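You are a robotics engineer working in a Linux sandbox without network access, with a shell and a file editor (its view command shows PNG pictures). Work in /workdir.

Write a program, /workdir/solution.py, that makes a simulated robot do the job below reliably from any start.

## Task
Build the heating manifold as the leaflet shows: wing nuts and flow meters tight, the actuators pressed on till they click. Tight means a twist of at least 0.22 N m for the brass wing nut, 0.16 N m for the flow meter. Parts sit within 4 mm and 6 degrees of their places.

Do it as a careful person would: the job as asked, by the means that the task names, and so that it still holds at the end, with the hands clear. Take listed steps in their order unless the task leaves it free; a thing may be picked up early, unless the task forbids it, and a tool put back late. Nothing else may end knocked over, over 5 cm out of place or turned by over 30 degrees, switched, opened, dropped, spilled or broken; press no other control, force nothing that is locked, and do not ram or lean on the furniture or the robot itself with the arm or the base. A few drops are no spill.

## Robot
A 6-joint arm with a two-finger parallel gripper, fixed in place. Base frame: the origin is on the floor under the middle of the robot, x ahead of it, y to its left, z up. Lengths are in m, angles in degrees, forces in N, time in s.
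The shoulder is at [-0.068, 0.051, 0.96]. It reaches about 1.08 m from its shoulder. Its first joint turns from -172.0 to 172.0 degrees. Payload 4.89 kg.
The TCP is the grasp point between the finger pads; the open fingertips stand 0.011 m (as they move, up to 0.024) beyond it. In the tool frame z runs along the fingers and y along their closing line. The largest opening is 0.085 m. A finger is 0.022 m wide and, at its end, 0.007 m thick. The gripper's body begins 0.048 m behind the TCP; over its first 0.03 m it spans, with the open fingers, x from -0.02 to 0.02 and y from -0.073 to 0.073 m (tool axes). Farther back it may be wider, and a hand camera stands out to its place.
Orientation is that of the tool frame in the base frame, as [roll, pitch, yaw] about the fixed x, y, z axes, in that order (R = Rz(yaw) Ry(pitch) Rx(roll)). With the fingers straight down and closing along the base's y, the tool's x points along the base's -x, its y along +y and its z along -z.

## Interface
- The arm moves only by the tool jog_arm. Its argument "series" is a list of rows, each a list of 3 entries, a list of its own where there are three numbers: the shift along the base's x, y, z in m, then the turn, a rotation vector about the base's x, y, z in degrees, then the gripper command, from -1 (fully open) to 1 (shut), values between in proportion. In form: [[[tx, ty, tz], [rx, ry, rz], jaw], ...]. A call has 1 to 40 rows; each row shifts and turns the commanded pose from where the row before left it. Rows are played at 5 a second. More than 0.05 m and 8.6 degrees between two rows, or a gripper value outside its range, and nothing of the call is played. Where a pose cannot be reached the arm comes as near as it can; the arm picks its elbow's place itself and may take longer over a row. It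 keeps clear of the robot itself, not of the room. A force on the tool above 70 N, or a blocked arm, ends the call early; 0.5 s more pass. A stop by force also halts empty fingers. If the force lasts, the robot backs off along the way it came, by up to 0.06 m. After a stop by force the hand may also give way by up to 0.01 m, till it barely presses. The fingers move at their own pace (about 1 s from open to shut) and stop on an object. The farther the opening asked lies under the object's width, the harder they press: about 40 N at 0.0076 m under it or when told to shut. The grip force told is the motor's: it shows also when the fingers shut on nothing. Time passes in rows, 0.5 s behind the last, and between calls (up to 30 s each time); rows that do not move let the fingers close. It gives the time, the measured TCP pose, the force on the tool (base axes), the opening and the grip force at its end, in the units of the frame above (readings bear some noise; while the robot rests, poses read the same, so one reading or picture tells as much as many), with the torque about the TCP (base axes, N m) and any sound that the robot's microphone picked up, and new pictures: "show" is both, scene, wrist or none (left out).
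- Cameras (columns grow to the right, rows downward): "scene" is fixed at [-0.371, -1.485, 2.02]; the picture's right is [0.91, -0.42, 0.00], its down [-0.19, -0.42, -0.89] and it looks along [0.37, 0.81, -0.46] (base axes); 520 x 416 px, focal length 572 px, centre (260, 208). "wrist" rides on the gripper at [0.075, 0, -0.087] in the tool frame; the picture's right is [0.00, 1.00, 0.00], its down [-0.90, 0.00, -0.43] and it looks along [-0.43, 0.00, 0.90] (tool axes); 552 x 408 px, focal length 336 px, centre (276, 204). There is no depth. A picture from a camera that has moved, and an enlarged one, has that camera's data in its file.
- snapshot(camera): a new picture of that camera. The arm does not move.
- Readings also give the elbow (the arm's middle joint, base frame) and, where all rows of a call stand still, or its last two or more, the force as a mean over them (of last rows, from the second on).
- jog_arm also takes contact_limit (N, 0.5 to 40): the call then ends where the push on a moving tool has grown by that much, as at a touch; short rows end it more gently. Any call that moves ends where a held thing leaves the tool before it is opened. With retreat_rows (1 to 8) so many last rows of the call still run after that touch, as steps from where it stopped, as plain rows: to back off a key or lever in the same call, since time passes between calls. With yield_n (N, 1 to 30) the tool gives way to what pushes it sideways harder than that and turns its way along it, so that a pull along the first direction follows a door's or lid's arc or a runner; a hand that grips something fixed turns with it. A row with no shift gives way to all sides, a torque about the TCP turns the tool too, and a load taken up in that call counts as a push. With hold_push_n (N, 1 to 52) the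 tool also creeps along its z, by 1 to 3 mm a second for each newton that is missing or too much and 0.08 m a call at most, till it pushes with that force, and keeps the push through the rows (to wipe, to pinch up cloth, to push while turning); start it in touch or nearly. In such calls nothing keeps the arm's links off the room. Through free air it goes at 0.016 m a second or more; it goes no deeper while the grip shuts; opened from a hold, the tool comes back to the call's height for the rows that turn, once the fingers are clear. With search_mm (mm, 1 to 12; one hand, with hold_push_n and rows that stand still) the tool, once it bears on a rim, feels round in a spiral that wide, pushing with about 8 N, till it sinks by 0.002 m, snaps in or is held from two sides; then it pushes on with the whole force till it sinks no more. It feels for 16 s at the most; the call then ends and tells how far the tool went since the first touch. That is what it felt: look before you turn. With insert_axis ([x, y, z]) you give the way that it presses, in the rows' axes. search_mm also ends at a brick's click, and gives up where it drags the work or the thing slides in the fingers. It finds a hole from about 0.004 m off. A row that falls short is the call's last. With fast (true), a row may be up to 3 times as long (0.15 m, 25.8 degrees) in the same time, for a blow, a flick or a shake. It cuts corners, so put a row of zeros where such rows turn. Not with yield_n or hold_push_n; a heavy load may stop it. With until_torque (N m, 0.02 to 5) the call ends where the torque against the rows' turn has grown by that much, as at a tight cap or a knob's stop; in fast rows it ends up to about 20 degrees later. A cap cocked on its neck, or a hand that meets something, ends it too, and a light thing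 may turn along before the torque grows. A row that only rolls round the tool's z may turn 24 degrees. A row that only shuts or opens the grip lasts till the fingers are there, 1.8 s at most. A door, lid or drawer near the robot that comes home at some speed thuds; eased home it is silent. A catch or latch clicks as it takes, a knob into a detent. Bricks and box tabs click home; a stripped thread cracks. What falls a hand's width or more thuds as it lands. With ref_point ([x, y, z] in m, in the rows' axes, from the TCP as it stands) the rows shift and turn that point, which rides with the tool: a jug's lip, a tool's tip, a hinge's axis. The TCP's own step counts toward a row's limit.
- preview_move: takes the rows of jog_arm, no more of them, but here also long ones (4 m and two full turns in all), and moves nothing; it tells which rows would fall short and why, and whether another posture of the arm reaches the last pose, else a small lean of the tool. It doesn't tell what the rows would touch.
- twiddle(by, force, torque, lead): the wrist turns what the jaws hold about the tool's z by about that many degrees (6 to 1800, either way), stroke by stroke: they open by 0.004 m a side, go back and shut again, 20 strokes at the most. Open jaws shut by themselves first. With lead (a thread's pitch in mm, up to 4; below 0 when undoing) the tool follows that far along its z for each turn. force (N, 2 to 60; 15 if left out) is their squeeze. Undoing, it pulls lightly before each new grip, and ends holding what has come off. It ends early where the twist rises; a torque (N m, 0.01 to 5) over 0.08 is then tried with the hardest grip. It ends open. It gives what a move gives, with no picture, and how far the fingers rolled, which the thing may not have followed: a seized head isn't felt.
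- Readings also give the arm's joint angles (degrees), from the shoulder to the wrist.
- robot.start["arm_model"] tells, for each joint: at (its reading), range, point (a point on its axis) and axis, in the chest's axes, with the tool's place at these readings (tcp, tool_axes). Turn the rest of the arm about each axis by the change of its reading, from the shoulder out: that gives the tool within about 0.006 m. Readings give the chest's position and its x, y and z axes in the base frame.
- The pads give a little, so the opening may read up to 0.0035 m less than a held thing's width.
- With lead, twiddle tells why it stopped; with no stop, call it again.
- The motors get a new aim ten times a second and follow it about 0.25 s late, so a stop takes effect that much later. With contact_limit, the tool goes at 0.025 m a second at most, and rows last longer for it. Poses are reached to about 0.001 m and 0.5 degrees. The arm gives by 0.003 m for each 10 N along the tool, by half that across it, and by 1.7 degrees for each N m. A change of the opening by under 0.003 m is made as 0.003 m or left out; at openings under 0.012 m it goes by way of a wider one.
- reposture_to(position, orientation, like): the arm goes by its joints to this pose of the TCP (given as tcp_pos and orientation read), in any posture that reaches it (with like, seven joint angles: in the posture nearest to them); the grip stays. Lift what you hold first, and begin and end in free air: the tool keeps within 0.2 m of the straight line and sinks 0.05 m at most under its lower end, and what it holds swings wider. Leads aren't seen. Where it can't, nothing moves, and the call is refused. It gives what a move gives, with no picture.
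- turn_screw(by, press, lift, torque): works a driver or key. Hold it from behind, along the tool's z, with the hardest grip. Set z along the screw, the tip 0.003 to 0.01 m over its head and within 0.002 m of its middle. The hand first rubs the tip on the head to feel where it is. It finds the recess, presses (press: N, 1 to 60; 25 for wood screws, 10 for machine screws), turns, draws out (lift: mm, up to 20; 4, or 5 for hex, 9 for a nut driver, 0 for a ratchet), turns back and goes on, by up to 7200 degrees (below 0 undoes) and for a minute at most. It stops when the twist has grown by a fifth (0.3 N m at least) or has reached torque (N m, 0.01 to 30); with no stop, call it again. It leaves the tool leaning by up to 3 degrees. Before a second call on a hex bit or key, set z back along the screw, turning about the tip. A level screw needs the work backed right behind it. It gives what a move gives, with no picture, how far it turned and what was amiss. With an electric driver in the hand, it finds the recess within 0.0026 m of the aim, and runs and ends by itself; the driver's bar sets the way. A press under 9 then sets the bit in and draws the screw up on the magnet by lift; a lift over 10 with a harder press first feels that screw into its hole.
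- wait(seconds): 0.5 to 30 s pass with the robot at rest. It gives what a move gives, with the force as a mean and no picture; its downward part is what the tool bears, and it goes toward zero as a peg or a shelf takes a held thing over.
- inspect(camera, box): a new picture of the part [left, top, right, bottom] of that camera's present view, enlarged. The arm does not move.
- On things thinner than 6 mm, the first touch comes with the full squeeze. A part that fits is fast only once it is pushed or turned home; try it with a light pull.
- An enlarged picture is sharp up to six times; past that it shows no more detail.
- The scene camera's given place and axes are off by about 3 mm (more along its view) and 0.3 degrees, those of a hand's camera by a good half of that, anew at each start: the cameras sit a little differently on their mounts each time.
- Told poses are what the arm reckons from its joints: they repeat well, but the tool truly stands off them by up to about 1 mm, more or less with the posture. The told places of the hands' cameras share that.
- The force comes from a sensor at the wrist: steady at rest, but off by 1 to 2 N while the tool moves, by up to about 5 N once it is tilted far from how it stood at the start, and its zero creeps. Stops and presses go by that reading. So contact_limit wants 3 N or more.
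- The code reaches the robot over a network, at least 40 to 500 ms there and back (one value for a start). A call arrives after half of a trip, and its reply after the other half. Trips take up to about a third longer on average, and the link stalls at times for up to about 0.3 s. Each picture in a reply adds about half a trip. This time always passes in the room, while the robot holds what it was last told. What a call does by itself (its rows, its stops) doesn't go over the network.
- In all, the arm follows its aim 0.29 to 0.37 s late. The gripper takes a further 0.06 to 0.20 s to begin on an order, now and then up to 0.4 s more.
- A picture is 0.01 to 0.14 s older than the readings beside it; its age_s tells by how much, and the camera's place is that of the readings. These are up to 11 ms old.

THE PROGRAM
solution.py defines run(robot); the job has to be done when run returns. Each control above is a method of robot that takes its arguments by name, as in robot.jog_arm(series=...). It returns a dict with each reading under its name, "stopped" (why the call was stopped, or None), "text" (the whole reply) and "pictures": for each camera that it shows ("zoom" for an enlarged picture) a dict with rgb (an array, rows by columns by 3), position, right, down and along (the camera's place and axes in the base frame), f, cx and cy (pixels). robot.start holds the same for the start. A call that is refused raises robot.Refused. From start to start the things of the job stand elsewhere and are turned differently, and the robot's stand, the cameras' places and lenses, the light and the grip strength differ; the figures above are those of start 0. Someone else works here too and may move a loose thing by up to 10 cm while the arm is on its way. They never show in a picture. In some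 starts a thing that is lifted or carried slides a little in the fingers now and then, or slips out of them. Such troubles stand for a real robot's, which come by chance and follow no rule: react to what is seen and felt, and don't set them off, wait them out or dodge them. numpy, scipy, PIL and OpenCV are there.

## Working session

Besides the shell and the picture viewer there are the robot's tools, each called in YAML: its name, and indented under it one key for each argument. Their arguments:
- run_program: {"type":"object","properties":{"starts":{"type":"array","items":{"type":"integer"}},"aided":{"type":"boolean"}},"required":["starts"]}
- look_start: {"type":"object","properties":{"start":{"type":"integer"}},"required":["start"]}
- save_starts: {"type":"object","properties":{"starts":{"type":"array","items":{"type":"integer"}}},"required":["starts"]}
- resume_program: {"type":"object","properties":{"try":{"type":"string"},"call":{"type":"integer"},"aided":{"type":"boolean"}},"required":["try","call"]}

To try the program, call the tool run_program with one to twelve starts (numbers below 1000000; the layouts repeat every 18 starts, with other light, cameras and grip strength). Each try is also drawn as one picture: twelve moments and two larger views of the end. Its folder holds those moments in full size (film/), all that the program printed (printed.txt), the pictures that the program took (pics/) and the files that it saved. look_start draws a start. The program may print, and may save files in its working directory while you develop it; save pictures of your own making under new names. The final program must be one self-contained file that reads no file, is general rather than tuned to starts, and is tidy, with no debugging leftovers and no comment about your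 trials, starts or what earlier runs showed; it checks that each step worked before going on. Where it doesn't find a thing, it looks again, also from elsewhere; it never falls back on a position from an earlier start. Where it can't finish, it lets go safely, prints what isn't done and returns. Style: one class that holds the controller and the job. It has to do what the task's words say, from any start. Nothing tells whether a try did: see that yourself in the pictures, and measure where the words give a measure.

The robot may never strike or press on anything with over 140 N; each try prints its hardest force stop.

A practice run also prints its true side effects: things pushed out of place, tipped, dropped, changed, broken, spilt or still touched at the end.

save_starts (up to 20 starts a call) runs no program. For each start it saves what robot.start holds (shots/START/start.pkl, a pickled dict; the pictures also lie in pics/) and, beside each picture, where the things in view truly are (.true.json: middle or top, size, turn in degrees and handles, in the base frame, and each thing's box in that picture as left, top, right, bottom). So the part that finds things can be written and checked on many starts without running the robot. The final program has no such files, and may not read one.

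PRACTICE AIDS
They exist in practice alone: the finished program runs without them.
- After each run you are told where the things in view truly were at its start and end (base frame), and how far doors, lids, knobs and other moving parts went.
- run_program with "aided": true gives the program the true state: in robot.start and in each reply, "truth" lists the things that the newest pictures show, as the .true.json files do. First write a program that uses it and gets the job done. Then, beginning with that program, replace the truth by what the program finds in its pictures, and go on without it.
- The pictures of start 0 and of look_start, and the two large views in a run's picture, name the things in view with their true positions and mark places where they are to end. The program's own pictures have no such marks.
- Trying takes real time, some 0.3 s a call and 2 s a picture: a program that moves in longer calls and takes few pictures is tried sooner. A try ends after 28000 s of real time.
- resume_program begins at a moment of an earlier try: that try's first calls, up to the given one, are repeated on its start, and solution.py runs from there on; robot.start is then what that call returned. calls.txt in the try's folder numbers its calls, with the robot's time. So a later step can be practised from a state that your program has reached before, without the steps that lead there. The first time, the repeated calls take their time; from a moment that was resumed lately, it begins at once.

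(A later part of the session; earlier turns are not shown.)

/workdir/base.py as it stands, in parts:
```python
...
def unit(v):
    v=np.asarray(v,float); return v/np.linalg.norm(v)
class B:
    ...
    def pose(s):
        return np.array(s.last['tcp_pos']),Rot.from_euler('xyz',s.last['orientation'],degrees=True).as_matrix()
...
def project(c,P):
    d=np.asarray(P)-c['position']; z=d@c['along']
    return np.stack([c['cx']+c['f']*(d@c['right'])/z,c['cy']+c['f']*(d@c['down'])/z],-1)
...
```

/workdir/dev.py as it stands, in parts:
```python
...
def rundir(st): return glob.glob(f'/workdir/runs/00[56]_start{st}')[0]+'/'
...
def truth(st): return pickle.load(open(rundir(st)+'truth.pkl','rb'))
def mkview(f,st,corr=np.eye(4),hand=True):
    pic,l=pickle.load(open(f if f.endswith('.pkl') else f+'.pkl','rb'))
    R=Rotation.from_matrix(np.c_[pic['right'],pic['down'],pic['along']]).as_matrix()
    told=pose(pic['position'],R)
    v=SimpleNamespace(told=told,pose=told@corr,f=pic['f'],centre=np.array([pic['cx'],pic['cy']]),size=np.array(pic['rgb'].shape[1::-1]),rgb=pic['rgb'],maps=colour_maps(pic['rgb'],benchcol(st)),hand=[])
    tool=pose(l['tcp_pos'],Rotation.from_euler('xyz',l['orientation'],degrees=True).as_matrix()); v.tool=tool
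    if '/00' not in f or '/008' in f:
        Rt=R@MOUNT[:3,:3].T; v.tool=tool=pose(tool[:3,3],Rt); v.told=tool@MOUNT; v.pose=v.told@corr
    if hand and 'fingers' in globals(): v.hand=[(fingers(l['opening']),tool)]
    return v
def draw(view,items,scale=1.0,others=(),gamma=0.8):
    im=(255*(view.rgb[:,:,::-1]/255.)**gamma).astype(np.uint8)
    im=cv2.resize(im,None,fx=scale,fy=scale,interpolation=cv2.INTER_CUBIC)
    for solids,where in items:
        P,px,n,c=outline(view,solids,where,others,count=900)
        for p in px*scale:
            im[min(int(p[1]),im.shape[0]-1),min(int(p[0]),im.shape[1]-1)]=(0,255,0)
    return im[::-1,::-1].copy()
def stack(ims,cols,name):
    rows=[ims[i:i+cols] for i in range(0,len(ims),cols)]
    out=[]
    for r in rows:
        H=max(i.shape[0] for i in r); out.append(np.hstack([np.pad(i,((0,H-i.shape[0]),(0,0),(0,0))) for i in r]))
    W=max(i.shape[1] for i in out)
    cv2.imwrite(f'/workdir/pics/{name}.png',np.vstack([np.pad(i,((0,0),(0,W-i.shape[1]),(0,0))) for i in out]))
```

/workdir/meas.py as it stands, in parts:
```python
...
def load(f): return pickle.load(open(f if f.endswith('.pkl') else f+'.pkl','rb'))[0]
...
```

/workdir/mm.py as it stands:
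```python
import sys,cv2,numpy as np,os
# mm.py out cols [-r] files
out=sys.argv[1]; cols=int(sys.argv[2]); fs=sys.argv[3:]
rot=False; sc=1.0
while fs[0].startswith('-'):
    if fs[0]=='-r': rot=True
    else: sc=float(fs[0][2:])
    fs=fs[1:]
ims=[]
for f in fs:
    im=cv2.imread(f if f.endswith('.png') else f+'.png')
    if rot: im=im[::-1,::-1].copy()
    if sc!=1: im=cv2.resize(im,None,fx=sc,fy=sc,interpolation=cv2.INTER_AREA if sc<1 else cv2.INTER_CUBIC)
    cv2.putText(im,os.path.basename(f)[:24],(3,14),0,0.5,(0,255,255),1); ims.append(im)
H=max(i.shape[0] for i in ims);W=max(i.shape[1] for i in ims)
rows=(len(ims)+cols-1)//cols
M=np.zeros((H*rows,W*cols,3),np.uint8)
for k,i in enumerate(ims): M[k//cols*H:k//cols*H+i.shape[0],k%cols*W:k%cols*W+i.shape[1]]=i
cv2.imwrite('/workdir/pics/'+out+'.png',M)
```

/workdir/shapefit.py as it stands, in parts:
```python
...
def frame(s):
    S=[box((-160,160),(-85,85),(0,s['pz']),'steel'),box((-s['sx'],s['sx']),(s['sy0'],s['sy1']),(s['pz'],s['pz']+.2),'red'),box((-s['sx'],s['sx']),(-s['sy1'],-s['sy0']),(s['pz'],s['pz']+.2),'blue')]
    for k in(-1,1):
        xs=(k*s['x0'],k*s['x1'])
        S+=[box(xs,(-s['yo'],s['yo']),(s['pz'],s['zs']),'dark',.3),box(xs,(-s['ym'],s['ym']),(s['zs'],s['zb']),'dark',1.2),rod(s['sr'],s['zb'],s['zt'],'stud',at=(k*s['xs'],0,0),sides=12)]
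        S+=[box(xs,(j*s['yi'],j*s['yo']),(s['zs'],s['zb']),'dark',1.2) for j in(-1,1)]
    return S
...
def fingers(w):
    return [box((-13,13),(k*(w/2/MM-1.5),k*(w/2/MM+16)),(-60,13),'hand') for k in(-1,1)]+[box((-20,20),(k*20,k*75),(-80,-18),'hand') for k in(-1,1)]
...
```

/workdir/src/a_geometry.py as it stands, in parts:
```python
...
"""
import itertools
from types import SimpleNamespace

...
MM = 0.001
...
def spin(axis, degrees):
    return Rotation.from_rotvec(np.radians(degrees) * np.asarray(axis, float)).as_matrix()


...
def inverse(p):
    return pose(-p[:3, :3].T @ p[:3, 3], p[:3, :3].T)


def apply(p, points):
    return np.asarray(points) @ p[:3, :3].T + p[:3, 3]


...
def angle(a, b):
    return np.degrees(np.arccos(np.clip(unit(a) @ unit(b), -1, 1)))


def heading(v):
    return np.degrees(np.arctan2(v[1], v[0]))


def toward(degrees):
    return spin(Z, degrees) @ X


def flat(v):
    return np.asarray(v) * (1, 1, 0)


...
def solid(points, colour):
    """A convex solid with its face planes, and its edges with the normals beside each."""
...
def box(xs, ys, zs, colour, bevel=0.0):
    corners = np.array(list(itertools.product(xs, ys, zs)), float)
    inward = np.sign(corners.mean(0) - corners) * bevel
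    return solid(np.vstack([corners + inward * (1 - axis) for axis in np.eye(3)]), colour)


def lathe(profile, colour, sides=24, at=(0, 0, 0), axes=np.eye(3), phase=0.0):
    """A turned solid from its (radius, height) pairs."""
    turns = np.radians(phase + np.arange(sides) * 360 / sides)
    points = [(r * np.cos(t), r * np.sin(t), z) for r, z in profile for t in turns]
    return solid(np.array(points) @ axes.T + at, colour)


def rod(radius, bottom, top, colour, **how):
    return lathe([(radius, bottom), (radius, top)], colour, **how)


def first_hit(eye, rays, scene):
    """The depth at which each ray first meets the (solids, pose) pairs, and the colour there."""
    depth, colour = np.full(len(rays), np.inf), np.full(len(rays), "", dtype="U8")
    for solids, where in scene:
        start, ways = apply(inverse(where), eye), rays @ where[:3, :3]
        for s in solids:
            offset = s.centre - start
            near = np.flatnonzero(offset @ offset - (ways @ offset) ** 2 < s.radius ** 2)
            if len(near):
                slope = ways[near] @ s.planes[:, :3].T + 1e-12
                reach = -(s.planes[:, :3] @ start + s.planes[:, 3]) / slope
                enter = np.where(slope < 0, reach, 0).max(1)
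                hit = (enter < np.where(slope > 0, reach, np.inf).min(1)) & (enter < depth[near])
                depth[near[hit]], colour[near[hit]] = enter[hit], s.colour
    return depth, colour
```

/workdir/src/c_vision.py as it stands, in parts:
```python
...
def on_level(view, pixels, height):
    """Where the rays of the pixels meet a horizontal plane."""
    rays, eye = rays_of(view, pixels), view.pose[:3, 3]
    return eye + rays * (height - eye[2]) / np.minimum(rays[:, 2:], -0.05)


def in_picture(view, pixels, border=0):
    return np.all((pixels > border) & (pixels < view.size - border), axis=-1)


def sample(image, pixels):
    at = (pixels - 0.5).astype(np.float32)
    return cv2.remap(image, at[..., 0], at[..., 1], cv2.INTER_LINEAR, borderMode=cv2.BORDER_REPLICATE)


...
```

View /workdir/pics/a.png

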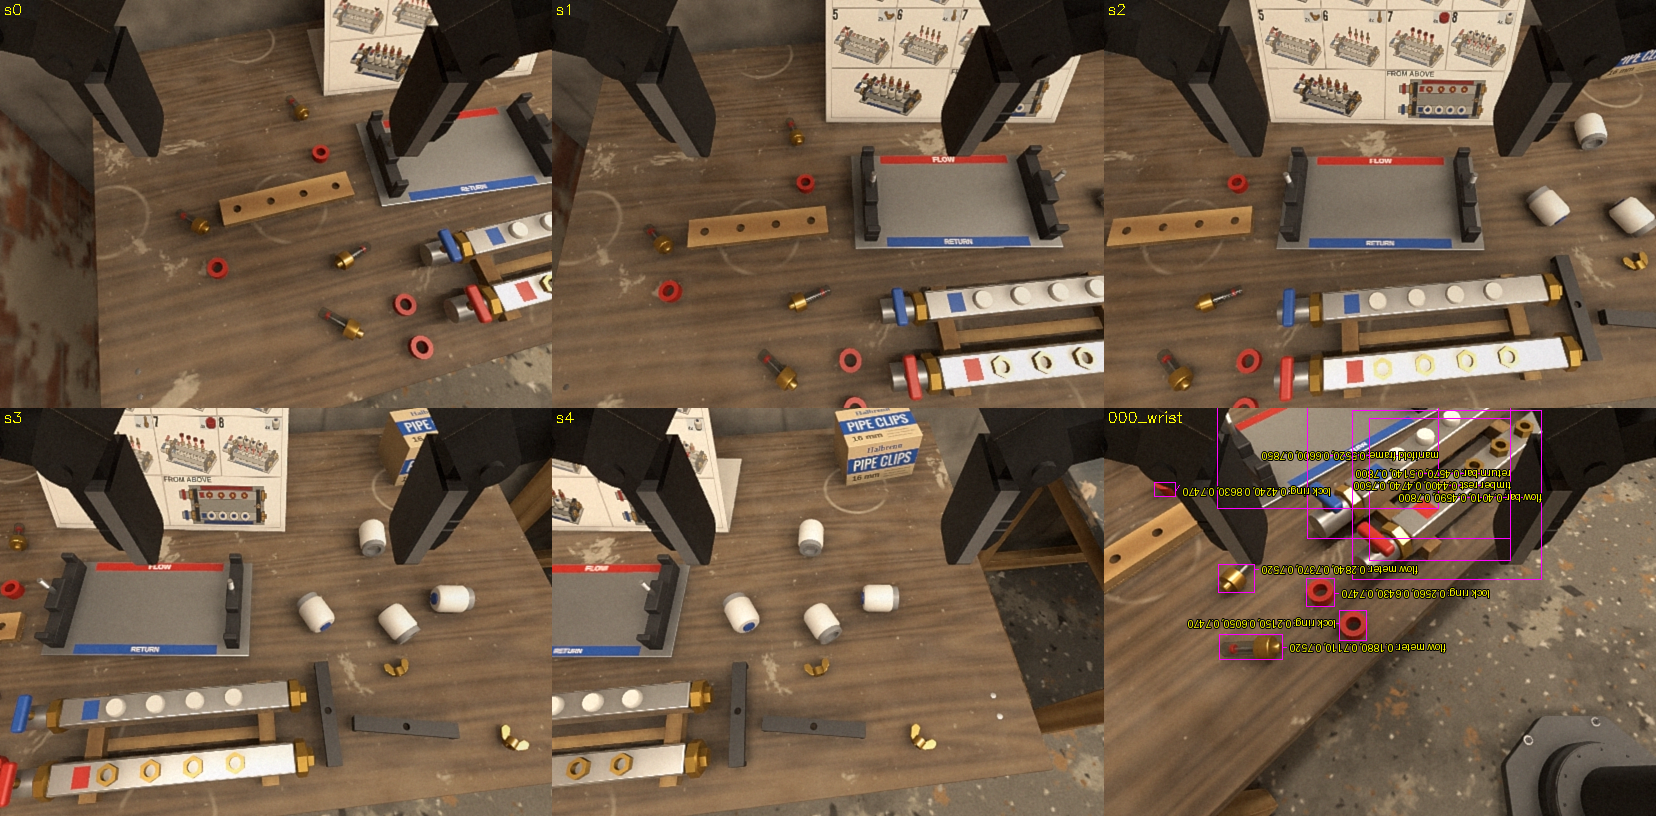

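```bash
cd /workdir; python3 mm.py a 6 -r -s0.55 $(for s in 0 1 2 3 4 5 6 7 8; do echo runs/005_start$s/s4; done) $(for s in 9 10 11 12 13 14 15 16 17; do echo runs/006_start$s/s4; done); python3 - <<'E'
import json,glob,pickle
names={}
for f in glob.glob('/workdir/shots/*/pics/*.true.json')+glob.glob('/workdir/shots/*/*.true.json'):
    d=json.load(open(f))
    for t in (d if isinstance(d,list) else d.get('things',[])):
        names.setdefault(t['name'],[]).append((f.split('/')[3],t['centre'],t['size'],t['yaw']))
for k,v in names.items(): print(k,len(v),v[:2])
E
```

```text
manifold frame 36 [('3', [0.47, 0.612, 0.785], [0.32, 0.17, 0.089], -45.0), ('3', [0.47, 0.612, 0.785], [0.32, 0.17, 0.089], -45.0)]
flow bar 36 [('3', [0.311, 0.473, 0.78], [0.376, 0.046, 0.072], -46.0), ('3', [0.311, 0.473, 0.78], [0.376, 0.046, 0.072], -46.0)]
return bar 36 [('3', [0.367, 0.527, 0.78], [0.376, 0.046, 0.072], -46.0), ('3', [0.367, 0.527, 0.78], [0.376, 0.046, 0.072], -46.0)]
bar clamp 72 [('3', [0.629, 0.363, 0.75], [0.02, 0.142, 0.02], -133.0), ('3', [0.548, 0.289, 0.75], [0.02, 0.142, 0.02], 143.0)]
lock ring 102 [('3', [0.254, 0.968, 0.747], [0.029, 0.029, 0.015], 24.0), ('3', [0.106, 0.86, 0.747], [0.029, 0.029, 0.015], -39.0)]
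brass wing nut 68 [('3', [0.659, 0.493, 0.748], [0.039, 0.017, 0.023], -159.0), ('3', [0.641, 0.232, 0.748], [0.039, 0.017, 0.023], 160.0)]
flow meter 80 [('3', [0.066, 0.713, 0.752], [0.026, 0.026, 0.064], 127.0), ('3', [0.447, 0.878, 0.752], [0.026, 0.026, 0.064], -76.0)]
valve actuator 106 [('3', [0.739, 0.458, 0.761], [0.043, 0.043, 0.056], -94.0), ('3', [0.821, 0.489, 0.761], [0.043, 0.043, 0.056], 42.0)]
timber rest 4 [('0', [0.44, 0.474, 0.75], [0.252, 0.136, 0.02], -46.0), ('0', [0.44, 0.474, 0.75], [0.252, 0.136, 0.02], -46.0)]
```

View /workdir/pics/a.png

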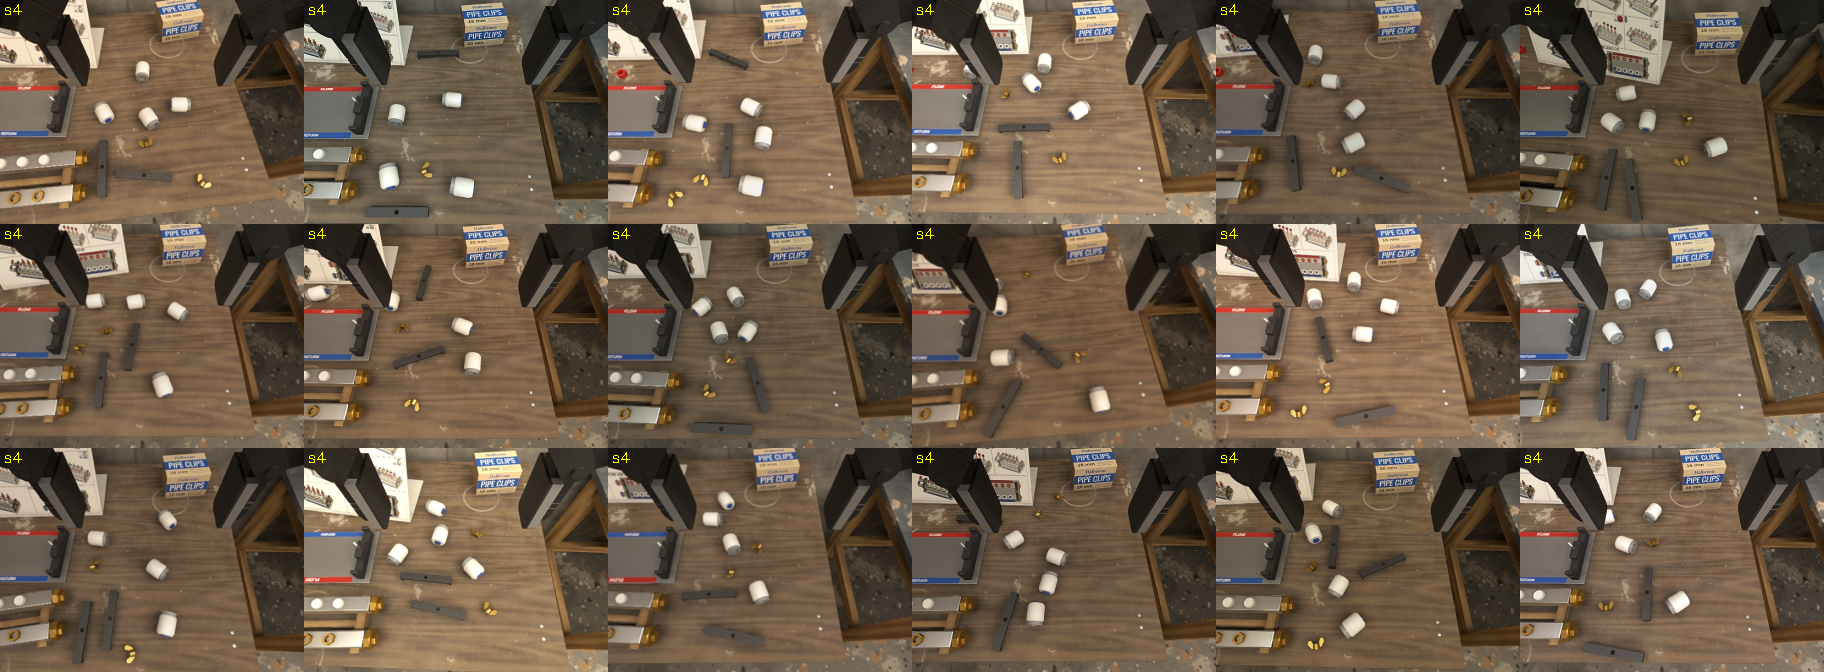

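```bash
cd /workdir; python3 - <<'E'
from dev import *
ims=[]
for st,n in [(5,'s4'),(5,'s3'),(12,'s4'),(0,'s3'),(1,'s4'),(1,'s3')]:
    v=mkview(rundir(st)+n,st,hand=False)
    m=v.maps['blue'].copy(); m[:250]=0
    im=v.rgb[::-1,::-1,::-1]
    x0=270 if n=='s4' else 350
    c=im[0:130,x0:x0+150]
    c=cv2.resize(c,None,fx=4,fy=4,interpolation=cv2.INTER_CUBIC)
    for g in range(0,150,10): cv2.line(c,(g*4,0),(g*4,6),(0,255,255),1); cv2.putText(c,str(x0+g),(g*4,18),0,.35,(0,255,255))
    for g in range(0,130,10): cv2.line(c,(0,g*4),(6,g*4),(0,255,255),1); cv2.putText(c,str(g),(8,g*4+4),0,.35,(0,255,255))
    ims.append(c)
stack(ims,3,'a')
E
```

```text
(no output)
```

View /workdir/pics/a.png

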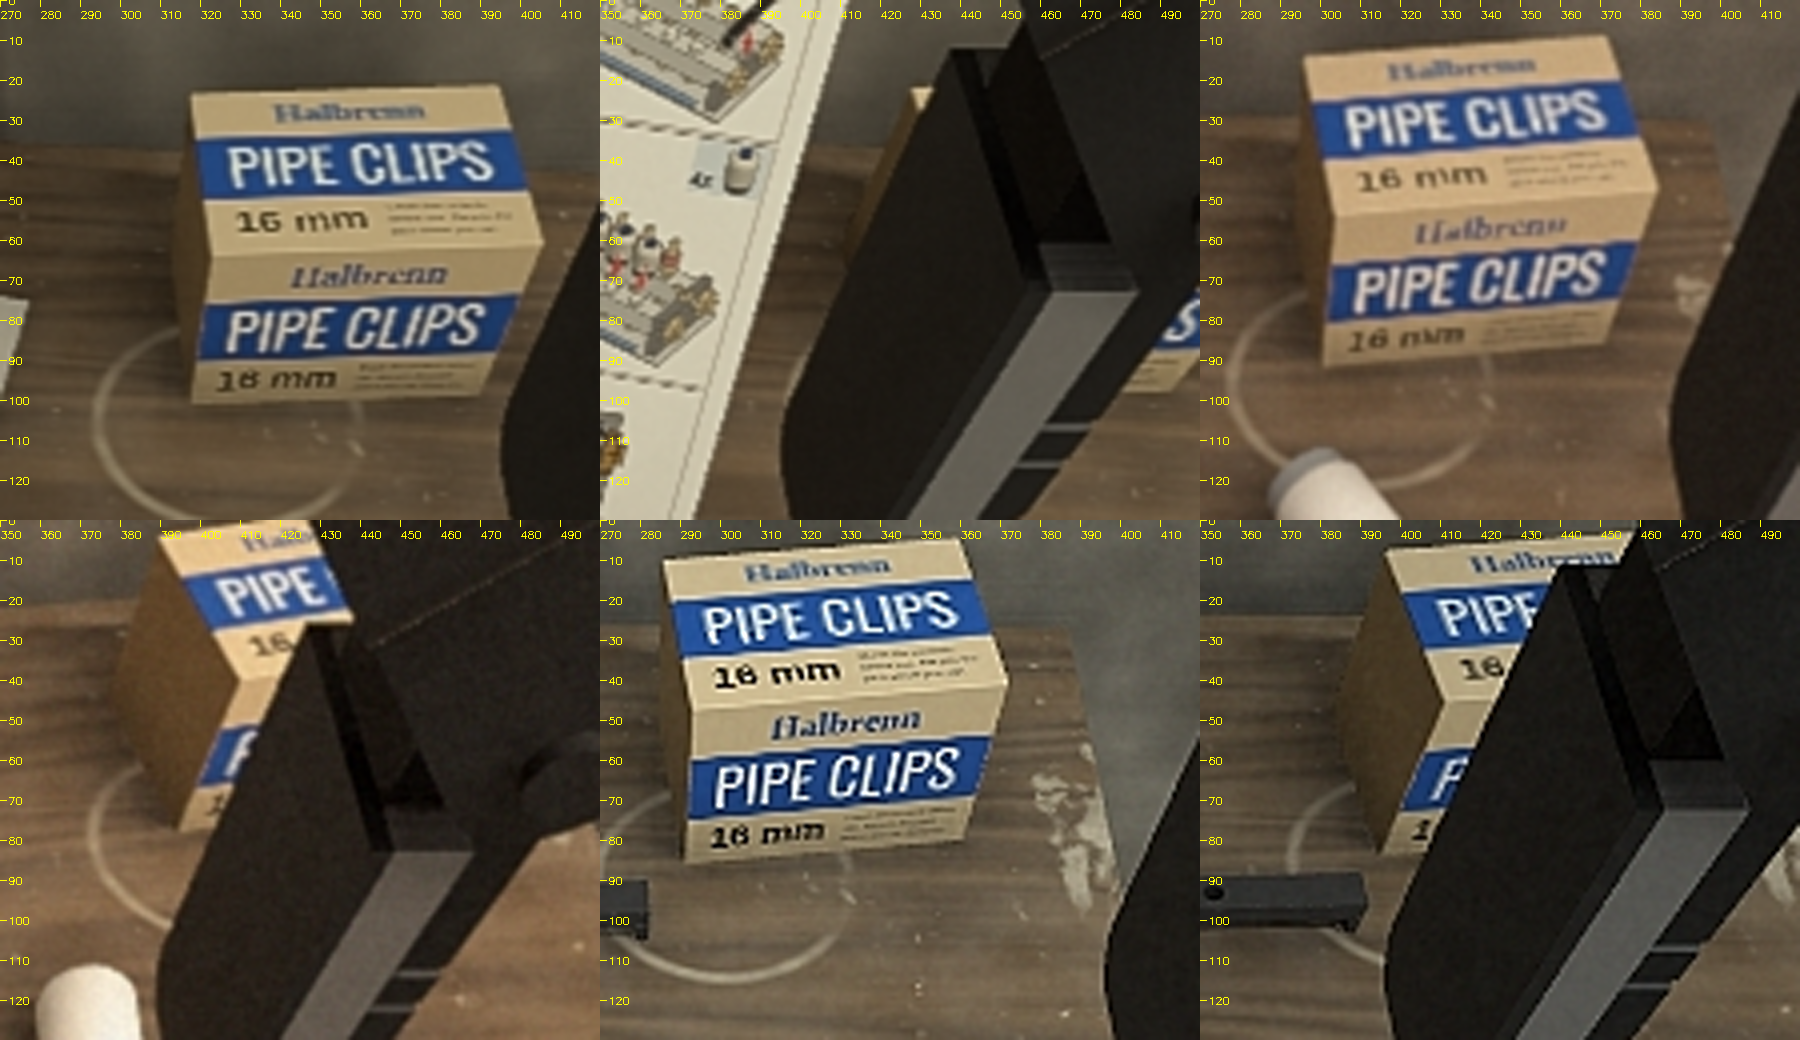

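```bash
cd /workdir; python3 - <<'E'
from dev import *
from scipy.optimize import least_squares
def px(x,y,x0,ox,oy): return np.array([552-(x0+(x-ox)/4),408-(y-oy)/4])
for st,ox,oy,c in [(5,0,0,[(192,403),(480,396),(211,257),(543,243),(191,94),(498,85),(202,201),(528,191),(196,140),(511,129),(205,304),(522,294),(197,362),(496,354)]),
                   (12,1200,0,[(1323,367),(1605,343),(1335,215),(1658,188),(1303,57),(1606,35),(1323,160),(1640,137),(1312,101),(1620,79),(1331,263),(1640,238),(1326,322),(1618,298)]),
                   (1,600,520,[(685,862),(962,840),(694,711),(1007,685),(663,561),(960,537),(683,659),(991,634),(672,602),(973,578),(691,760),(992,735),(687,819),(974,796)])]:
    v=mkview(rundir(st)+'s4',st,hand=False)
    P=np.array([px(x,y,270,ox,oy) for x,y in c])
    def res(a):
        x,y,yaw,w,d,h,t0,t1,f0,f1=a
        L=[(0,0),(0,h),(d,h),(t0,h),(t1,h),(0,f1),(0,f0)]
        pts=np.array([(k*w/2,yy,zz) for yy,zz in L for k in(-1,1)])*MM
        return (project(v,apply(pose((x,y,BENCH),spin(Z,yaw)),pts))-P).ravel()
    o=on_level(v,P[:2],BENCH)
    r=least_squares(res,[*o.mean(0)[:2],heading(o[1]-o[0]),140,90,90,30,60,30,60]); print(st,r.x,np.abs(r.fun).max())
E
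```

```text
5 [  0.8947  -0.7563 -82.5762 140.5247 101.5303  88.5543  32.5663  71.4985  26.7296  61.8729] 0.7120588405979333
12 [  1.1693   0.2453 -37.7716 140.1822 100.9834  89.3996  32.7074  70.9088  28.3797  63.1201] 0.5402912913197611
1 [  1.1311   0.3443 -37.9592 139.552  100.5478  88.4997  32.8351  71.2553  27.2766  61.8941] 0.5549028062598609
```

```bash
cd /workdir
cat > src/b_shapes.py <<'E'


# --------------------------------------------------------------------- shapes

SIDES = (-1, 1)
ALONG_X = np.c_[Y, Z, X]
STUDS = (-135, 135)
PORTS = (-75, -25, 25, 75)


def frame_shape():
    solids = [box((-160, 160), (-85, 85), (0, 6.5), "steel"),
              box((-109.6, 109.6), (67.5, 82.7), (6.5, 6.8), "red"),
              box((-109.6, 109.6), (-82.7, -67.5), (6.5, 6.8), "blue")]
    for x in STUDS:
        xs = (x - 10, x + 10)
        solids += [box(xs, (-73.7, 73.7), (6.5, 34), "dark", 0.3), rod(4, 52, 88.7, "light", sides=12, at=(x, 0, 0))]
        solids += [box(xs, ys, (34, 52), "dark", 1.2) for ys in ((-73.7, -64.2), (-26, 26), (64.2, 73.7))]
    return solids


def bar_shape(colour):
    lengthwise = {"at": (0, 0, 18), "axes": ALONG_X}
    solids = [box((-148, 148), (-18, 18), (0, 36), "steel", 1.5),
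              box((-117.8, -98.5), (-11.65, 11.65), (36, 36.2), colour),
              box((-191.2, -178.7), (-22.5, 22.5), (44.5, 56.5), colour, 2.5),
              rod(15, -205, -161.7, "steel", sides=12, **lengthwise),
              rod(10.3, 161.7, 171, "brass", sides=6, **lengthwise)]
    solids += [rod(22, 148 * k, 161.7 * k, "brass", sides=8, **lengthwise) for k in SIDES]
    for x in PORTS:
        solids.append(rod(9, -16, 0, "steel", sides=8, at=(x, 0, 0)))
        if colour == "red":
            solids += [rod(11.6, 36, 44.75, "brass", sides=6, at=(x, 0, 0), phase=30),
                       rod(6.5, 44.75, 44.9, "bore", sides=12, at=(x, 0, 0))]
        else:
            solids.append(rod(11.1, 36, 43.4, "light", at=(x, 0, 0)))
    return solids


def clamp_shape():
    return [box((-9.7, 9.7), (-70.6, 70.6), (10, 20), "black"), rod(5, 20, 20.1, "dark", sides=16),
            *(box((-9.7, 9.7), (65 * k, 70.6 * k), (0, 10), "black") for k in SIDES)]


def nut_shape():
    wing = [(7.2, 2.5), (12, 4.2), (19.3, 14), (18.6, 20.2), (17, 22), (14.3, 22.5), (10.5, 21.4), (6.5, 11.5)]
    return [rod(8.32, 0, 11.05, "brass"),
            *(solid([(k * r, j * 1.74, z) for r, z in wing for j in SIDES], "brass") for k in SIDES)]


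def meter_shape():
    return [lathe([(4.94, 0), (5.94, 1), (5.94, 8.5)], "brass", 12),
            lathe([(12.4, 8.5), (12.9, 9), (12.9, 22.8), (12.4, 23.3)], "brass", 12),
            rod(7.5, 23.3, 64, "glass", sides=12), rod(4.9, 50.3, 53.9, "red", sides=12)]


def actuator_shape():
    return [rod(19.07, 0, 8.8, "grey"), rod(9.65, 52.7, 56, "blue"),
            lathe([(18.8, 8.8), (21.45, 11.8), (21.45, 46), (18.3, 52), (17.4, 52.7)], "white")]


def holder_shape():
    return [box((-107.7, 107.7), (-22.6, 22.6), (0, 15), "wood"),
            *(rod(6.6, 15, 15.1, "dark", sides=12, at=(x, 0, 0)) for x in (-82.5, -27.5, 27.5, 82.5))]


def leaflet_shape():
    return [solid([(x, y, z) for x in (-210, 210) for y, z in ((0, 0), (135, 265), (138, 0))], "paper"),
            box((-210, 210), (138, 193), (0, 2), "paper")]


def carton_shape():
    return [box((-70, 70), (0, 100), (0, 89), "card"),
            box((-70, 70), (-0.2, 0), (27.5, 62.3), "blue"), box((-70, 70), (32.5, 71.3), (89, 89.2), "blue")]


def resting(middle, tilt=0.0, axis=X):
    """How a thing rests: tilted about an axis, its point (0, 0, middle[0]) at the height middle[1]."""
    rotation = spin(axis, tilt)
    return pose((Z * middle[1] - rotation @ Z * middle[0]) * MM, rotation)


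def kind(solids, key, rests, count=1, symmetry=360):
    """key: the colour that gives it away. symmetry: the turn about its z that changes nothing."""
    return SimpleNamespace(solids=solids, key=key, rests=rests, count=count, symmetry=symmetry,
                           corners=np.vstack([s.corners for s in solids]))


UPRIGHT = np.eye(4)
KINDS = {
    "frame": kind(frame_shape(), "blue", [UPRIGHT]),
    "flow bar": kind(bar_shape("red"), "red", [resting((0, 20))]),
    "return bar": kind(bar_shape("blue"), "blue", [resting((0, 20))]),
    "leaflet": kind(leaflet_shape(), "paper", [UPRIGHT]),
    "carton": kind(carton_shape(), "blue", [UPRIGHT]),
    "holder": kind(holder_shape(), "wood", [UPRIGHT], symmetry=180),
    "actuator": kind(actuator_shape(), "white", [resting((28, 21.5), 90), UPRIGHT], 4, 0),
    "clamp": kind(clamp_shape(), "black", [UPRIGHT, resting((10, 9.7), 90, Y), resting((10, 10), 180, Y)], 2, 180),
    "ring": kind([rod(14.5, 0, 15, "red", sides=16)], "red", [UPRIGHT, resting((7.5, 14.3), 90)], 4, 0),
    "meter": kind(meter_shape(), "brass", [resting((16, 13.8), 98), UPRIGHT], 4, 0),
    "nut": kind(nut_shape(), "brass", [resting((11, 8.4), 90), UPRIGHT], 2, 180),
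}
TIMBER = [box((-126, 126), (-68, 68), (0, 20), "timber")]


def tip_reach(opening):
    """How far the fingertips stand beyond the TCP."""
    return (11 + 57.1 * (np.sqrt(1 - (opening / MM / 114.2 - 0.103) ** 2) - 0.767)) * MM


@functools.lru_cache(maxsize=None)
def hand_shape(opening_mm):
    """The gripper, its camera and the last arm link, in the tool frame."""
    w, tip = opening_mm / 2, tip_reach(opening_mm * MM) / MM
    finger = [[(11, w, tip), (11, w + 7, tip), (11, w, tip - 38), (11, w + 7, tip - 38)],
              [(11, w + 7, tip - 5), (11, w + 13, tip - 7), (14, w + 7, tip - 38), (14, w + 15, tip - 36)],
              [(20, w + 2, tip - 36), (20, w + 16, tip - 34), (20, w + 31, tip - 43),
               (20, 67, -62), (20, 64, -90), (20, 8, -90), (20, 8, -52)]]
    solids = [solid([(i * x, k * y, z) for x, y, z in part for i in SIDES], "hand") for part in finger for k in SIDES]
    return solids + [box((-21, 21), (-42, 42), (-96, -48), "hand"), rod(40, -242, -94, "hand", sides=12),
                     box((-58, -30), (-17, 17), (-120, -78), "hand"), box((30, 96), (-17, 17), (-135, -79), "lens")]
E
python3 - <<'E'
import re
s=open('/workdir/src/a_geometry.py').read()
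s=s.replace("import itertools\n","import functools\nimport itertools\n")
s=s.replace("""        for s in solids:
            offset = s.centre - start""","""        for s in (s for s in solids if s.colour not in ("glass", "lens")):
            offset = s.centre - start""")
open('/workdir/src/a_geometry.py','w').write(s)
E
python3 - <<'E'
import sys; sys.path.insert(0,'/workdir')
from dev import *
import dev
ims=[]
for k in range(4):
    v=mkview('/workdir/runs/008_start1/g%d'%k,1,hand=False)
    l=pickle.load(open('/workdir/runs/008_start1/g%d.pkl'%k,'rb'))[1]
    im=(255*(v.rgb[:,:,::-1]/255.)**.5).astype(np.uint8).copy()
    for s in hand_shape(round(l['opening']/MM))[:6]:
        loc=apply(inverse(v.pose),apply(v.tool,s.corners))
        p=project(v,apply(v.tool,s.corners[loc[:,2]>0.005]))
        cv2.polylines(im,[cv2.convexHull(np.clip(p,-3000,3000).astype(np.int32))],True,(0,255,0))
    ims.append(im[::-1,::-1])
stack(ims,2,'a')
E
```

```text
(no output)
```

View /workdir/pics/a.png

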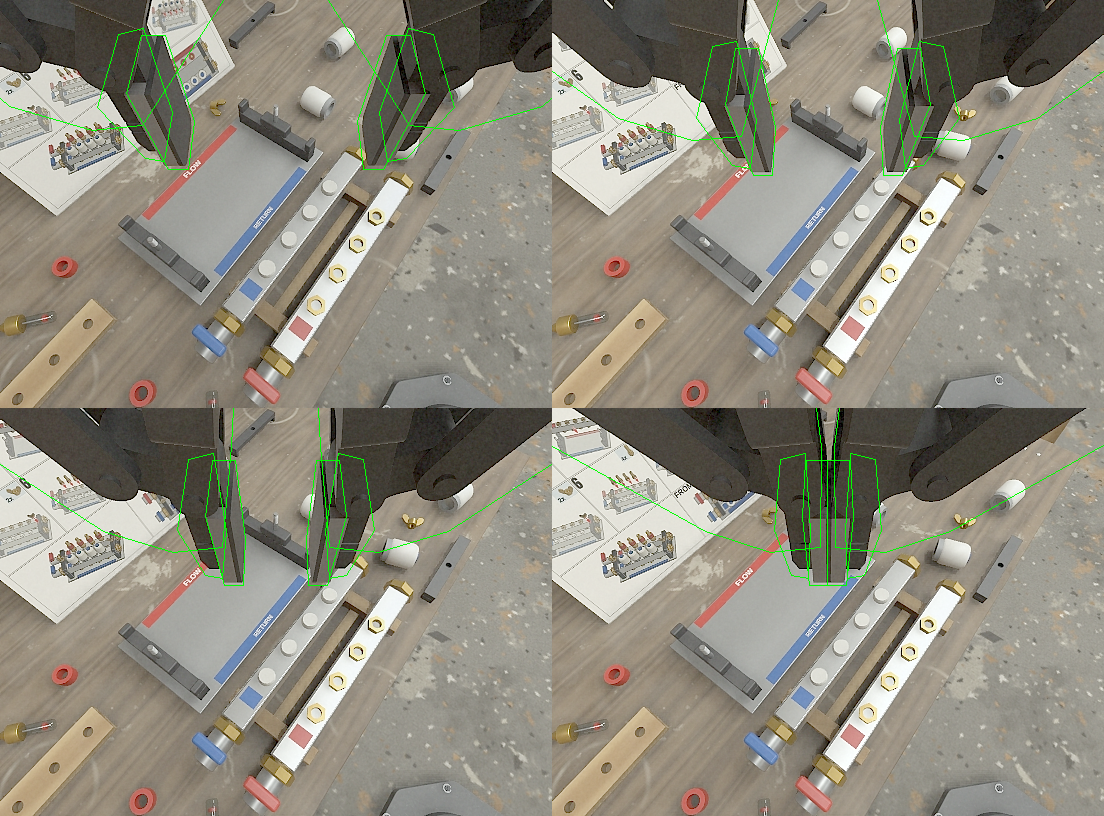

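```bash
cd /workdir; python3 - <<'E'
s=open('/workdir/src/b_shapes.py').read()
a=s.index("    finger = [[(11, w, tip)"); b=s.index("    solids = [solid([(i * x")
s=s[:a]+"""    finger = [[(11, w, tip), (11, w + 7, tip), (11, w, tip - 38), (11, w + 7, tip - 38)],
              [(8, w + 7, tip - 5), (8, w + 13, tip - 7), (13, w + 7, tip - 38), (13, w + 15, tip - 36)],
              [(19, w + 3, tip - 41), (19, w + 12, tip - 40), (19, w + 14, tip - 46), (19, 20, -80), (19, 8, -76)],
              [(14, w + 7, tip - 38), (14, w + 29, tip - 44), (14, w + 32, tip - 51),
               (14, 67, -66), (14, 66, -92), (14, 30, -92)]]
"""+s[b:]
s=s.replace("box((-21, 21), (-42, 42), (-96, -48), \"hand\")","box((-21, 21), (-42, 42), (-96, -56), \"hand\")")
open('/workdir/src/b_shapes.py','w').write(s)
s=open('/workdir/dev.py').read()
s=s.replace("if hand and 'fingers' in globals(): v.hand=[(fingers(l['opening']),tool)]","if hand: v.hand=[(hand_shape(round(l['opening']/MM))[:8],tool)]")
open('/workdir/dev.py','w').write(s)
E
cat > /tmp/t.py <<'E'
import sys; sys.path.insert(0,'/workdir')
from dev import *
import dev
ims=[]
for k in range(4):
    v=mkview('/workdir/runs/008_start1/g%d'%k,1,hand=False)
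    l=pickle.load(open('/workdir/runs/008_start1/g%d.pkl'%k,'rb'))[1]
    im=(255*(v.rgb[:,:,::-1]/255.)**.5).astype(np.uint8).copy()
    for s in hand_shape(round(l['opening']/MM))[:8]:
        loc=apply(inverse(v.pose),apply(v.tool,s.corners))
        p=project(v,apply(v.tool,s.corners[loc[:,2]>0.005]))
        cv2.polylines(im,[cv2.convexHull(np.clip(p,-3000,3000).astype(np.int32))],True,(0,255,0))
    ims.append(im[::-1,::-1])
stack(ims,2,'a')
ims=[]
for st,n in [(0,'s1'),(4,'s3'),(9,'s2'),(13,'s3')]:
    v=mkview(rundir(st)+n,st)
    ims.append(cv2.resize(v.rgb[::-1,::-1,::-1],None,fx=.6,fy=.6))
    for c in ['brass','wood','white','black']:
        ims.append(cv2.resize(cv2.cvtColor((v.maps[c][::-1,::-1]*255).astype(np.uint8),cv2.COLOR_GRAY2BGR),None,fx=.6,fy=.6))
stack(ims,5,'b')
E
python3 /tmp/t.py
```

```text
(no output)
```

View /workdir/pics/b.png

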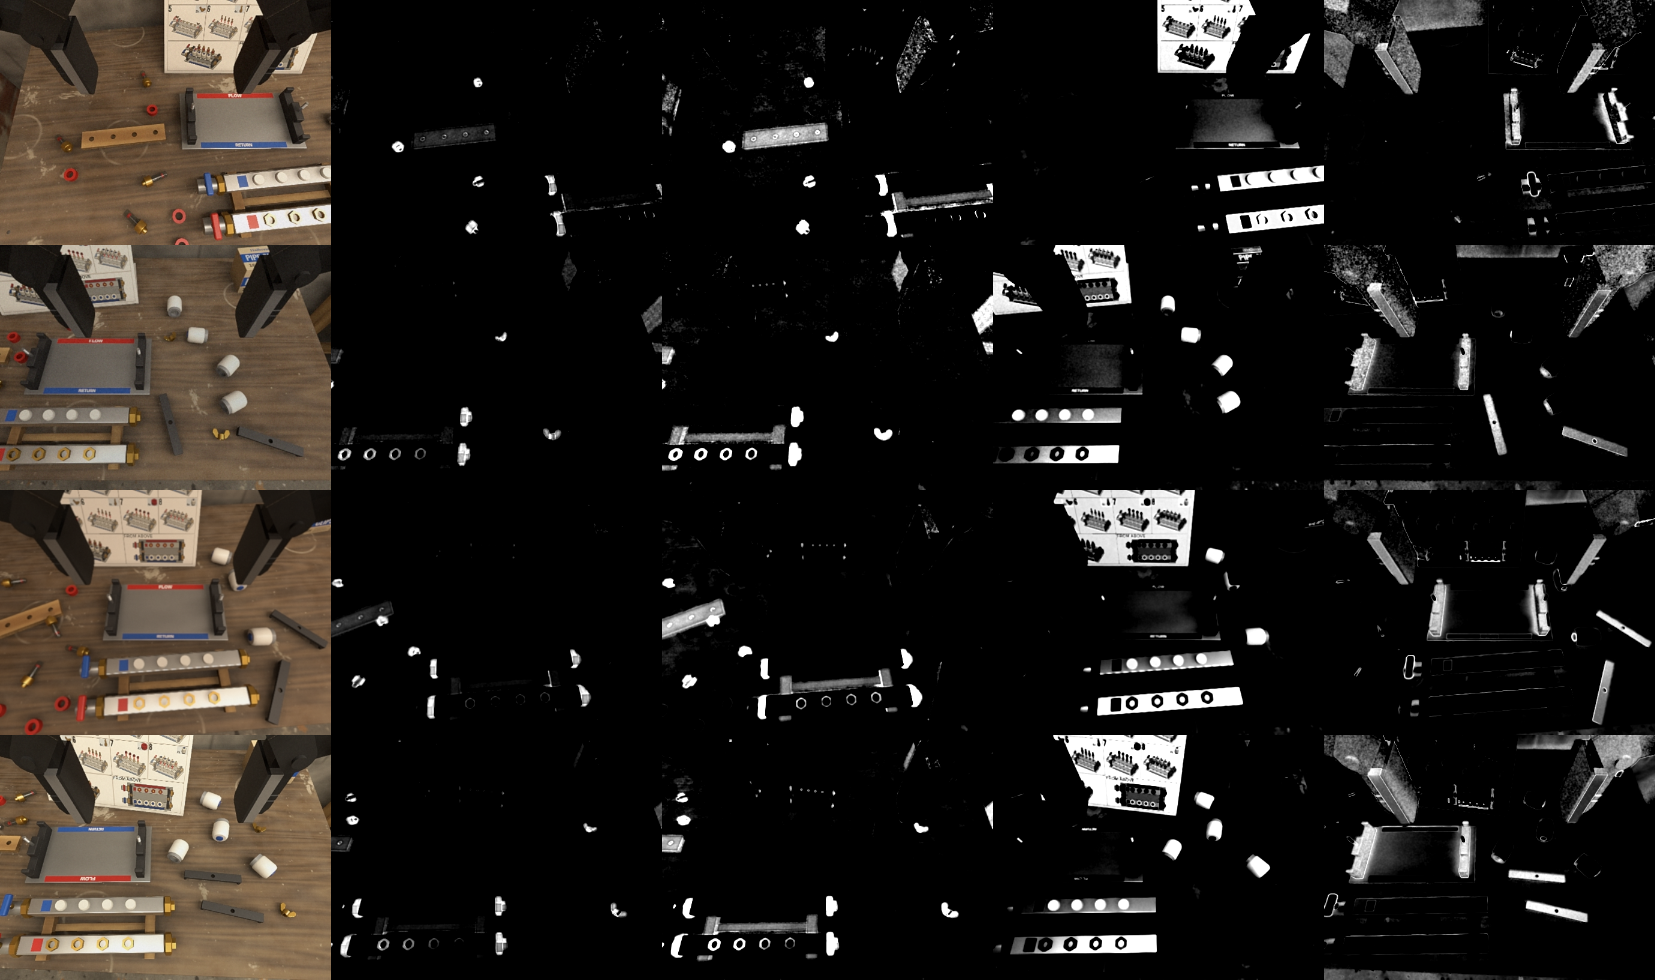

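```bash
cd /workdir; python3 - <<'E'
s=open('/workdir/src/b_shapes.py').read()
a=s.index("def leaflet_shape"); b=s.index("def carton_shape")
s=s[:a]+'''def leaflet_shape():
    return [solid([(x, y + k, z) for x in (-210, 210) for y, z in ((0, 0), (135, 265)) for k in (0, 3)], "white"),
            box((-210, 210), (3, 190), (0, 1), "paper")]


'''+s[b:]
s=s.replace('kind(leaflet_shape(), "paper"','kind(leaflet_shape(), "white"')
open('/workdir/src/b_shapes.py','w').write(s)
E
cat > src/d_search.py <<'E'


def silhouette(view, scene, grow=0):
    """The pixels that the (solids, pose) pairs cover."""
    mask = np.zeros(view.size[::-1], np.uint8)
    for solids, where in scene:
        for s in solids:
            points = apply(where, s.corners)
            points = points[apply(inverse(view.pose), points)[:, 2] > 5 * MM]
            if len(points) > 2:
                cv2.fillConvexPoly(mask, cv2.convexHull(project(view, points).clip(-9999, 9999).astype(np.int32)), 1)
    return cv2.dilate(mask, np.ones((2 * grow + 1,) * 2, np.uint8)) > 0


@functools.lru_cache(maxsize=None)
def marks_of(name, rest):
    """Points that show a resting thing's colours, and points round it that don't show its key colour."""
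    kind, random = KINDS[name], np.random.default_rng(0)
    marks = {}
    for colour in sorted({s.colour for s in kind.solids} & {"red", "blue", "brass", "white", "black", "wood", "grey"}):
        edges = np.vstack([s.edges[:, :2] + unit(s.centre - s.edges[:, :2]) * min(0.25 * s.radius, 4 * MM)
                           for s in kind.solids if s.colour == colour])
        lengths = np.linalg.norm(edges[:, 1] - edges[:, 0], axis=1)
        picked = edges[random.choice(len(edges), 48, p=lengths / lengths.sum())]
        marks[colour] = apply(kind.rests[rest], picked[:, 0] + (picked[:, 1] - picked[:, 0]) * random.random((48, 1)))
    ground = flat(apply(kind.rests[rest], kind.corners))
    hull = ConvexHull(np.vstack([ground[:, :2] + toward(a)[:2] * 9 * MM for a in range(0, 360, 45)]))
    ring = hull.points[np.r_[hull.vertices, hull.vertices[0]]]
    run = np.r_[0, np.cumsum(np.linalg.norm(np.diff(ring, axis=0), axis=1))]
    steps = np.linspace(0, run[-1], 48, endpoint=False)
    return marks, np.c_[np.interp(steps, run, ring[:, 0]), np.interp(steps, run, ring[:, 1]), 0 * steps]


def colour_match(views, name, rest, places, level):
    """How well the pictures' colours agree with the thing at each (x, y, yaw) row of places."""
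    marks, around = marks_of(name, rest)
    cos, sin = np.cos(places[:, 2:]), np.sin(places[:, 2:])

    def share(colour, points):
        x, y, z = points.T
        world = np.stack([places[:, :1] + cos * x - sin * y, places[:, 1:2] + sin * x + cos * y,
                          level + z + 0 * cos], axis=-1)
        shown, visible = 0.0, 8.0
        for view in views:
            pixels = project(view, world)
            free = sample(view.free, pixels)
            shown, visible = shown + (free * sample(view.maps[colour], pixels)).sum(1), visible + free.sum(1)
        return shown / visible

    key = KINDS[name].key
    shares = [share(colour, points) for colour, points in marks.items()]
    return (np.mean(shares, axis=0) + shares[list(marks).index(key)]) / 2 - 0.5 * share(key, around)


def rough_pose(views, name, rest, view, pixels, level):
    """Tries the thing on a patch of its key colour in many ways and narrows down on the best."""
    kind, random = KINDS[name], np.random.default_rng(0)
    marks = marks_of(name, rest)[0][kind.key]
    marks, yaws = marks[random.integers(len(marks), size=1200)], random.uniform(0, 2 * np.pi, 1200)
    spots = on_level(view, pixels[random.integers(len(pixels), size=1200)], level + marks[:, 2:])
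    places = np.c_[(spots - Rotation.from_rotvec(yaws[:, None] * Z).apply(marks))[:, :2], yaws]
    spread = np.array([0.2 * np.abs(kind.corners).max()] * 2 + [0.25])
    for _ in range(6):
        scores = colour_match(views, name, rest, places, level)
        best = places[np.argsort(-scores)[:25]]
        places = np.vstack([best, np.repeat(best, 12, axis=0) + random.normal(size=(300, 3)) * spread])
        spread = spread * 0.55
    x, y, yaw = best[0]
    return pose((x, y, level), spin(Z, np.degrees(yaw))) @ kind.rests[rest], scores.max()


def middle_of(name, where):
    corners = KINDS[name].corners
    return apply(where, (corners.min(0) + corners.max(0)) / 2)


def fit_resting(views, name, where, others, reaches=(6, 4, 2, 1, 0.5)):
    """Fits a thing that keeps its height and tilt, in those views that have it in sight."""
    corners = apply(where, KINDS[name].corners)
    views = [view for view in views if in_picture(view, project(view, corners)).any()]
    if not views:
        return where, 0.0
    return fit(views, KINDS[name].solids, where, (10 * X, 10 * Y), (15 * Z,), others, reaches)


def search(views, names, known, level=BENCH):
    """Explains patches of colour that no known thing accounts for. Gives (support, name, pose), best first."""
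    key, found = KINDS[names[0]].key, []
    for view in views:
        view.free = np.pad(~silhouette(view, [*view.hand, *known], 2)[1:-1, 1:-1], 1).astype(np.float32)
    for view in views:
        tried = np.zeros(view.free.shape, bool)
        while True:
            tried |= silhouette(view, [(KINDS[n].solids, where) for support, n, where in found if support > SURE], 3)
            patches = cv2.morphologyEx(((view.maps[key] * view.free > 0.4) & ~tried).astype(np.uint8),
                                       cv2.MORPH_OPEN, np.ones((2, 2), np.uint8))
            count, labels, stats, _ = cv2.connectedComponentsWithStats(patches)
            largest = 1 + np.argmax(stats[1:, cv2.CC_STAT_AREA]) if count > 1 else 0
            if not largest or stats[largest, cv2.CC_STAT_AREA] < (25 if key in ("brass", "red") else 90):
                break
            pixels = np.argwhere(labels == largest)[:, ::-1] + 0.5
            spot = on_level(view, pixels.mean(0), level)[0]
            near = [v for v in views if v is view or in_picture(v, project(v, spot), -60)]
            options = []
            for name in names if np.linalg.norm(flat(spot)) < 1.5 else ():
                for rest in range(len(KINDS[name].rests)):
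                    where, match = rough_pose(near, name, rest, view, pixels, level)
                    if match > 0.15:
                        where, support = fit_resting(near, name, where, known)
                        options.append((support, name, where))
            best = max(options, key=lambda option: option[0], default=(0,))
            explained = best[0] > SURE and silhouette(view, [(KINDS[best[1]].solids, best[2])], 3)[labels == largest].any()
            if best[0] > LIKELY:
                found.append(best)
            if not explained:
                tried |= labels == largest
    distinct = []
    for option in sorted(found, key=lambda option: -option[0]):
        if all(np.linalg.norm(middle_of(*option[1:]) - middle_of(*other[1:])) > 22 * MM for other in distinct):
            distinct.append(option)
    return distinct


SURE, LIKELY = 0.5, 0.2
E
cat > tdet.py <<'E'
from dev import *
import time
NAMES={'manifold frame':'frame','flow bar':'flow bar','return bar':'return bar','bar clamp':'clamp','lock ring':'ring','brass wing nut':'nut','flow meter':'meter','valve actuator':'actuator','meter holder':'holder','leaflet':'leaflet'}
cams=pickle.load(open('cams.pkl','rb'))
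for st in map(int,sys.argv[1:]):
    views=[mkview(rundir(st)+'s%d'%k,st,cams.get(st,np.eye(4))) for k in range(5)]
    try: T=truth(st)
    except: T=[]
    known=[]; out=[]; t0=time.time()
    for names in [['frame'],['return bar'],['flow bar'],['leaflet'],['carton'],['holder'],['actuator'],['clamp'],['ring'],['meter','nut']]:
        t1=time.time()
        F=search(views,names,known); cnt={n:0 for n in names}; line=[]
        for sup,n,w in F:
            ok=cnt[n]<KINDS[n].count; cnt[n]+=ok
            c=middle_of(n,w); d=min([np.hypot(*(np.array(t['centre'])-c)[:2])*1e3 for t in T if NAMES.get(t['name'])==n],default=999)
            tilt=round(angle(w[:3,2],Z))
            line.append(f"{'' if ok else '('}{n[0] if len(names)>1 else ''}{sup:.2f}{'/%.0f'%d if d<30 else '/?'}{'^%d'%tilt if tilt!=round(angle(KINDS[n].rests[0][:3,2],Z)) else ''}{'' if ok else ')'}")
            if ok: known.append((KINDS[n].solids,w))
            if ok and n=='flow bar':
                other=known[-2][1]; known.append((TIMBER,pose(np.r_[(w[:2,3]+other[:2,3])/2,BENCH],w[:3,:3])))
        out.append(names[0][:4]+' '+' '.join(line)+('' if all(cnt[n]==KINDS[n].count for n in names) else ' MISSING')+' [%.0fs]'%(time.time()-t1))
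    print(st,'%.0fs'%(time.time()-t0),' | '.join(out),flush=True)
    pickle.dump([(next((n for n in KINDS if KINDS[n].solids is s),'timber'),w) for s,w in known],open(f'/tmp/world{st}.pkl','wb'))
    stack([draw(v,known) for v in views],3,f'det{st}')
E
export OMP_NUM_THREADS=1 OPENBLAS_NUM_THREADS=1; python3 tdet.py 0 & python3 tdet.py 9; wait
```

```text
Traceback (most recent call last):
  File "/workdir/tdet.py", line 6, in <module>
    views=[mkview(rundir(st)+'s%d'%k,st,cams.get(st,np.eye(4))) for k in range(5)]
                                        ^^^^^^^^
AttributeError: 'tuple' object has no attribute 'get'
Traceback (most recent call last):
  File "/workdir/tdet.py", line 6, in <module>
    views=[mkview(rundir(st)+'s%d'%k,st,cams.get(st,np.eye(4))) for k in range(5)]
                                        ^^^^^^^^
AttributeError: 'tuple' object has no attribute 'get'
```

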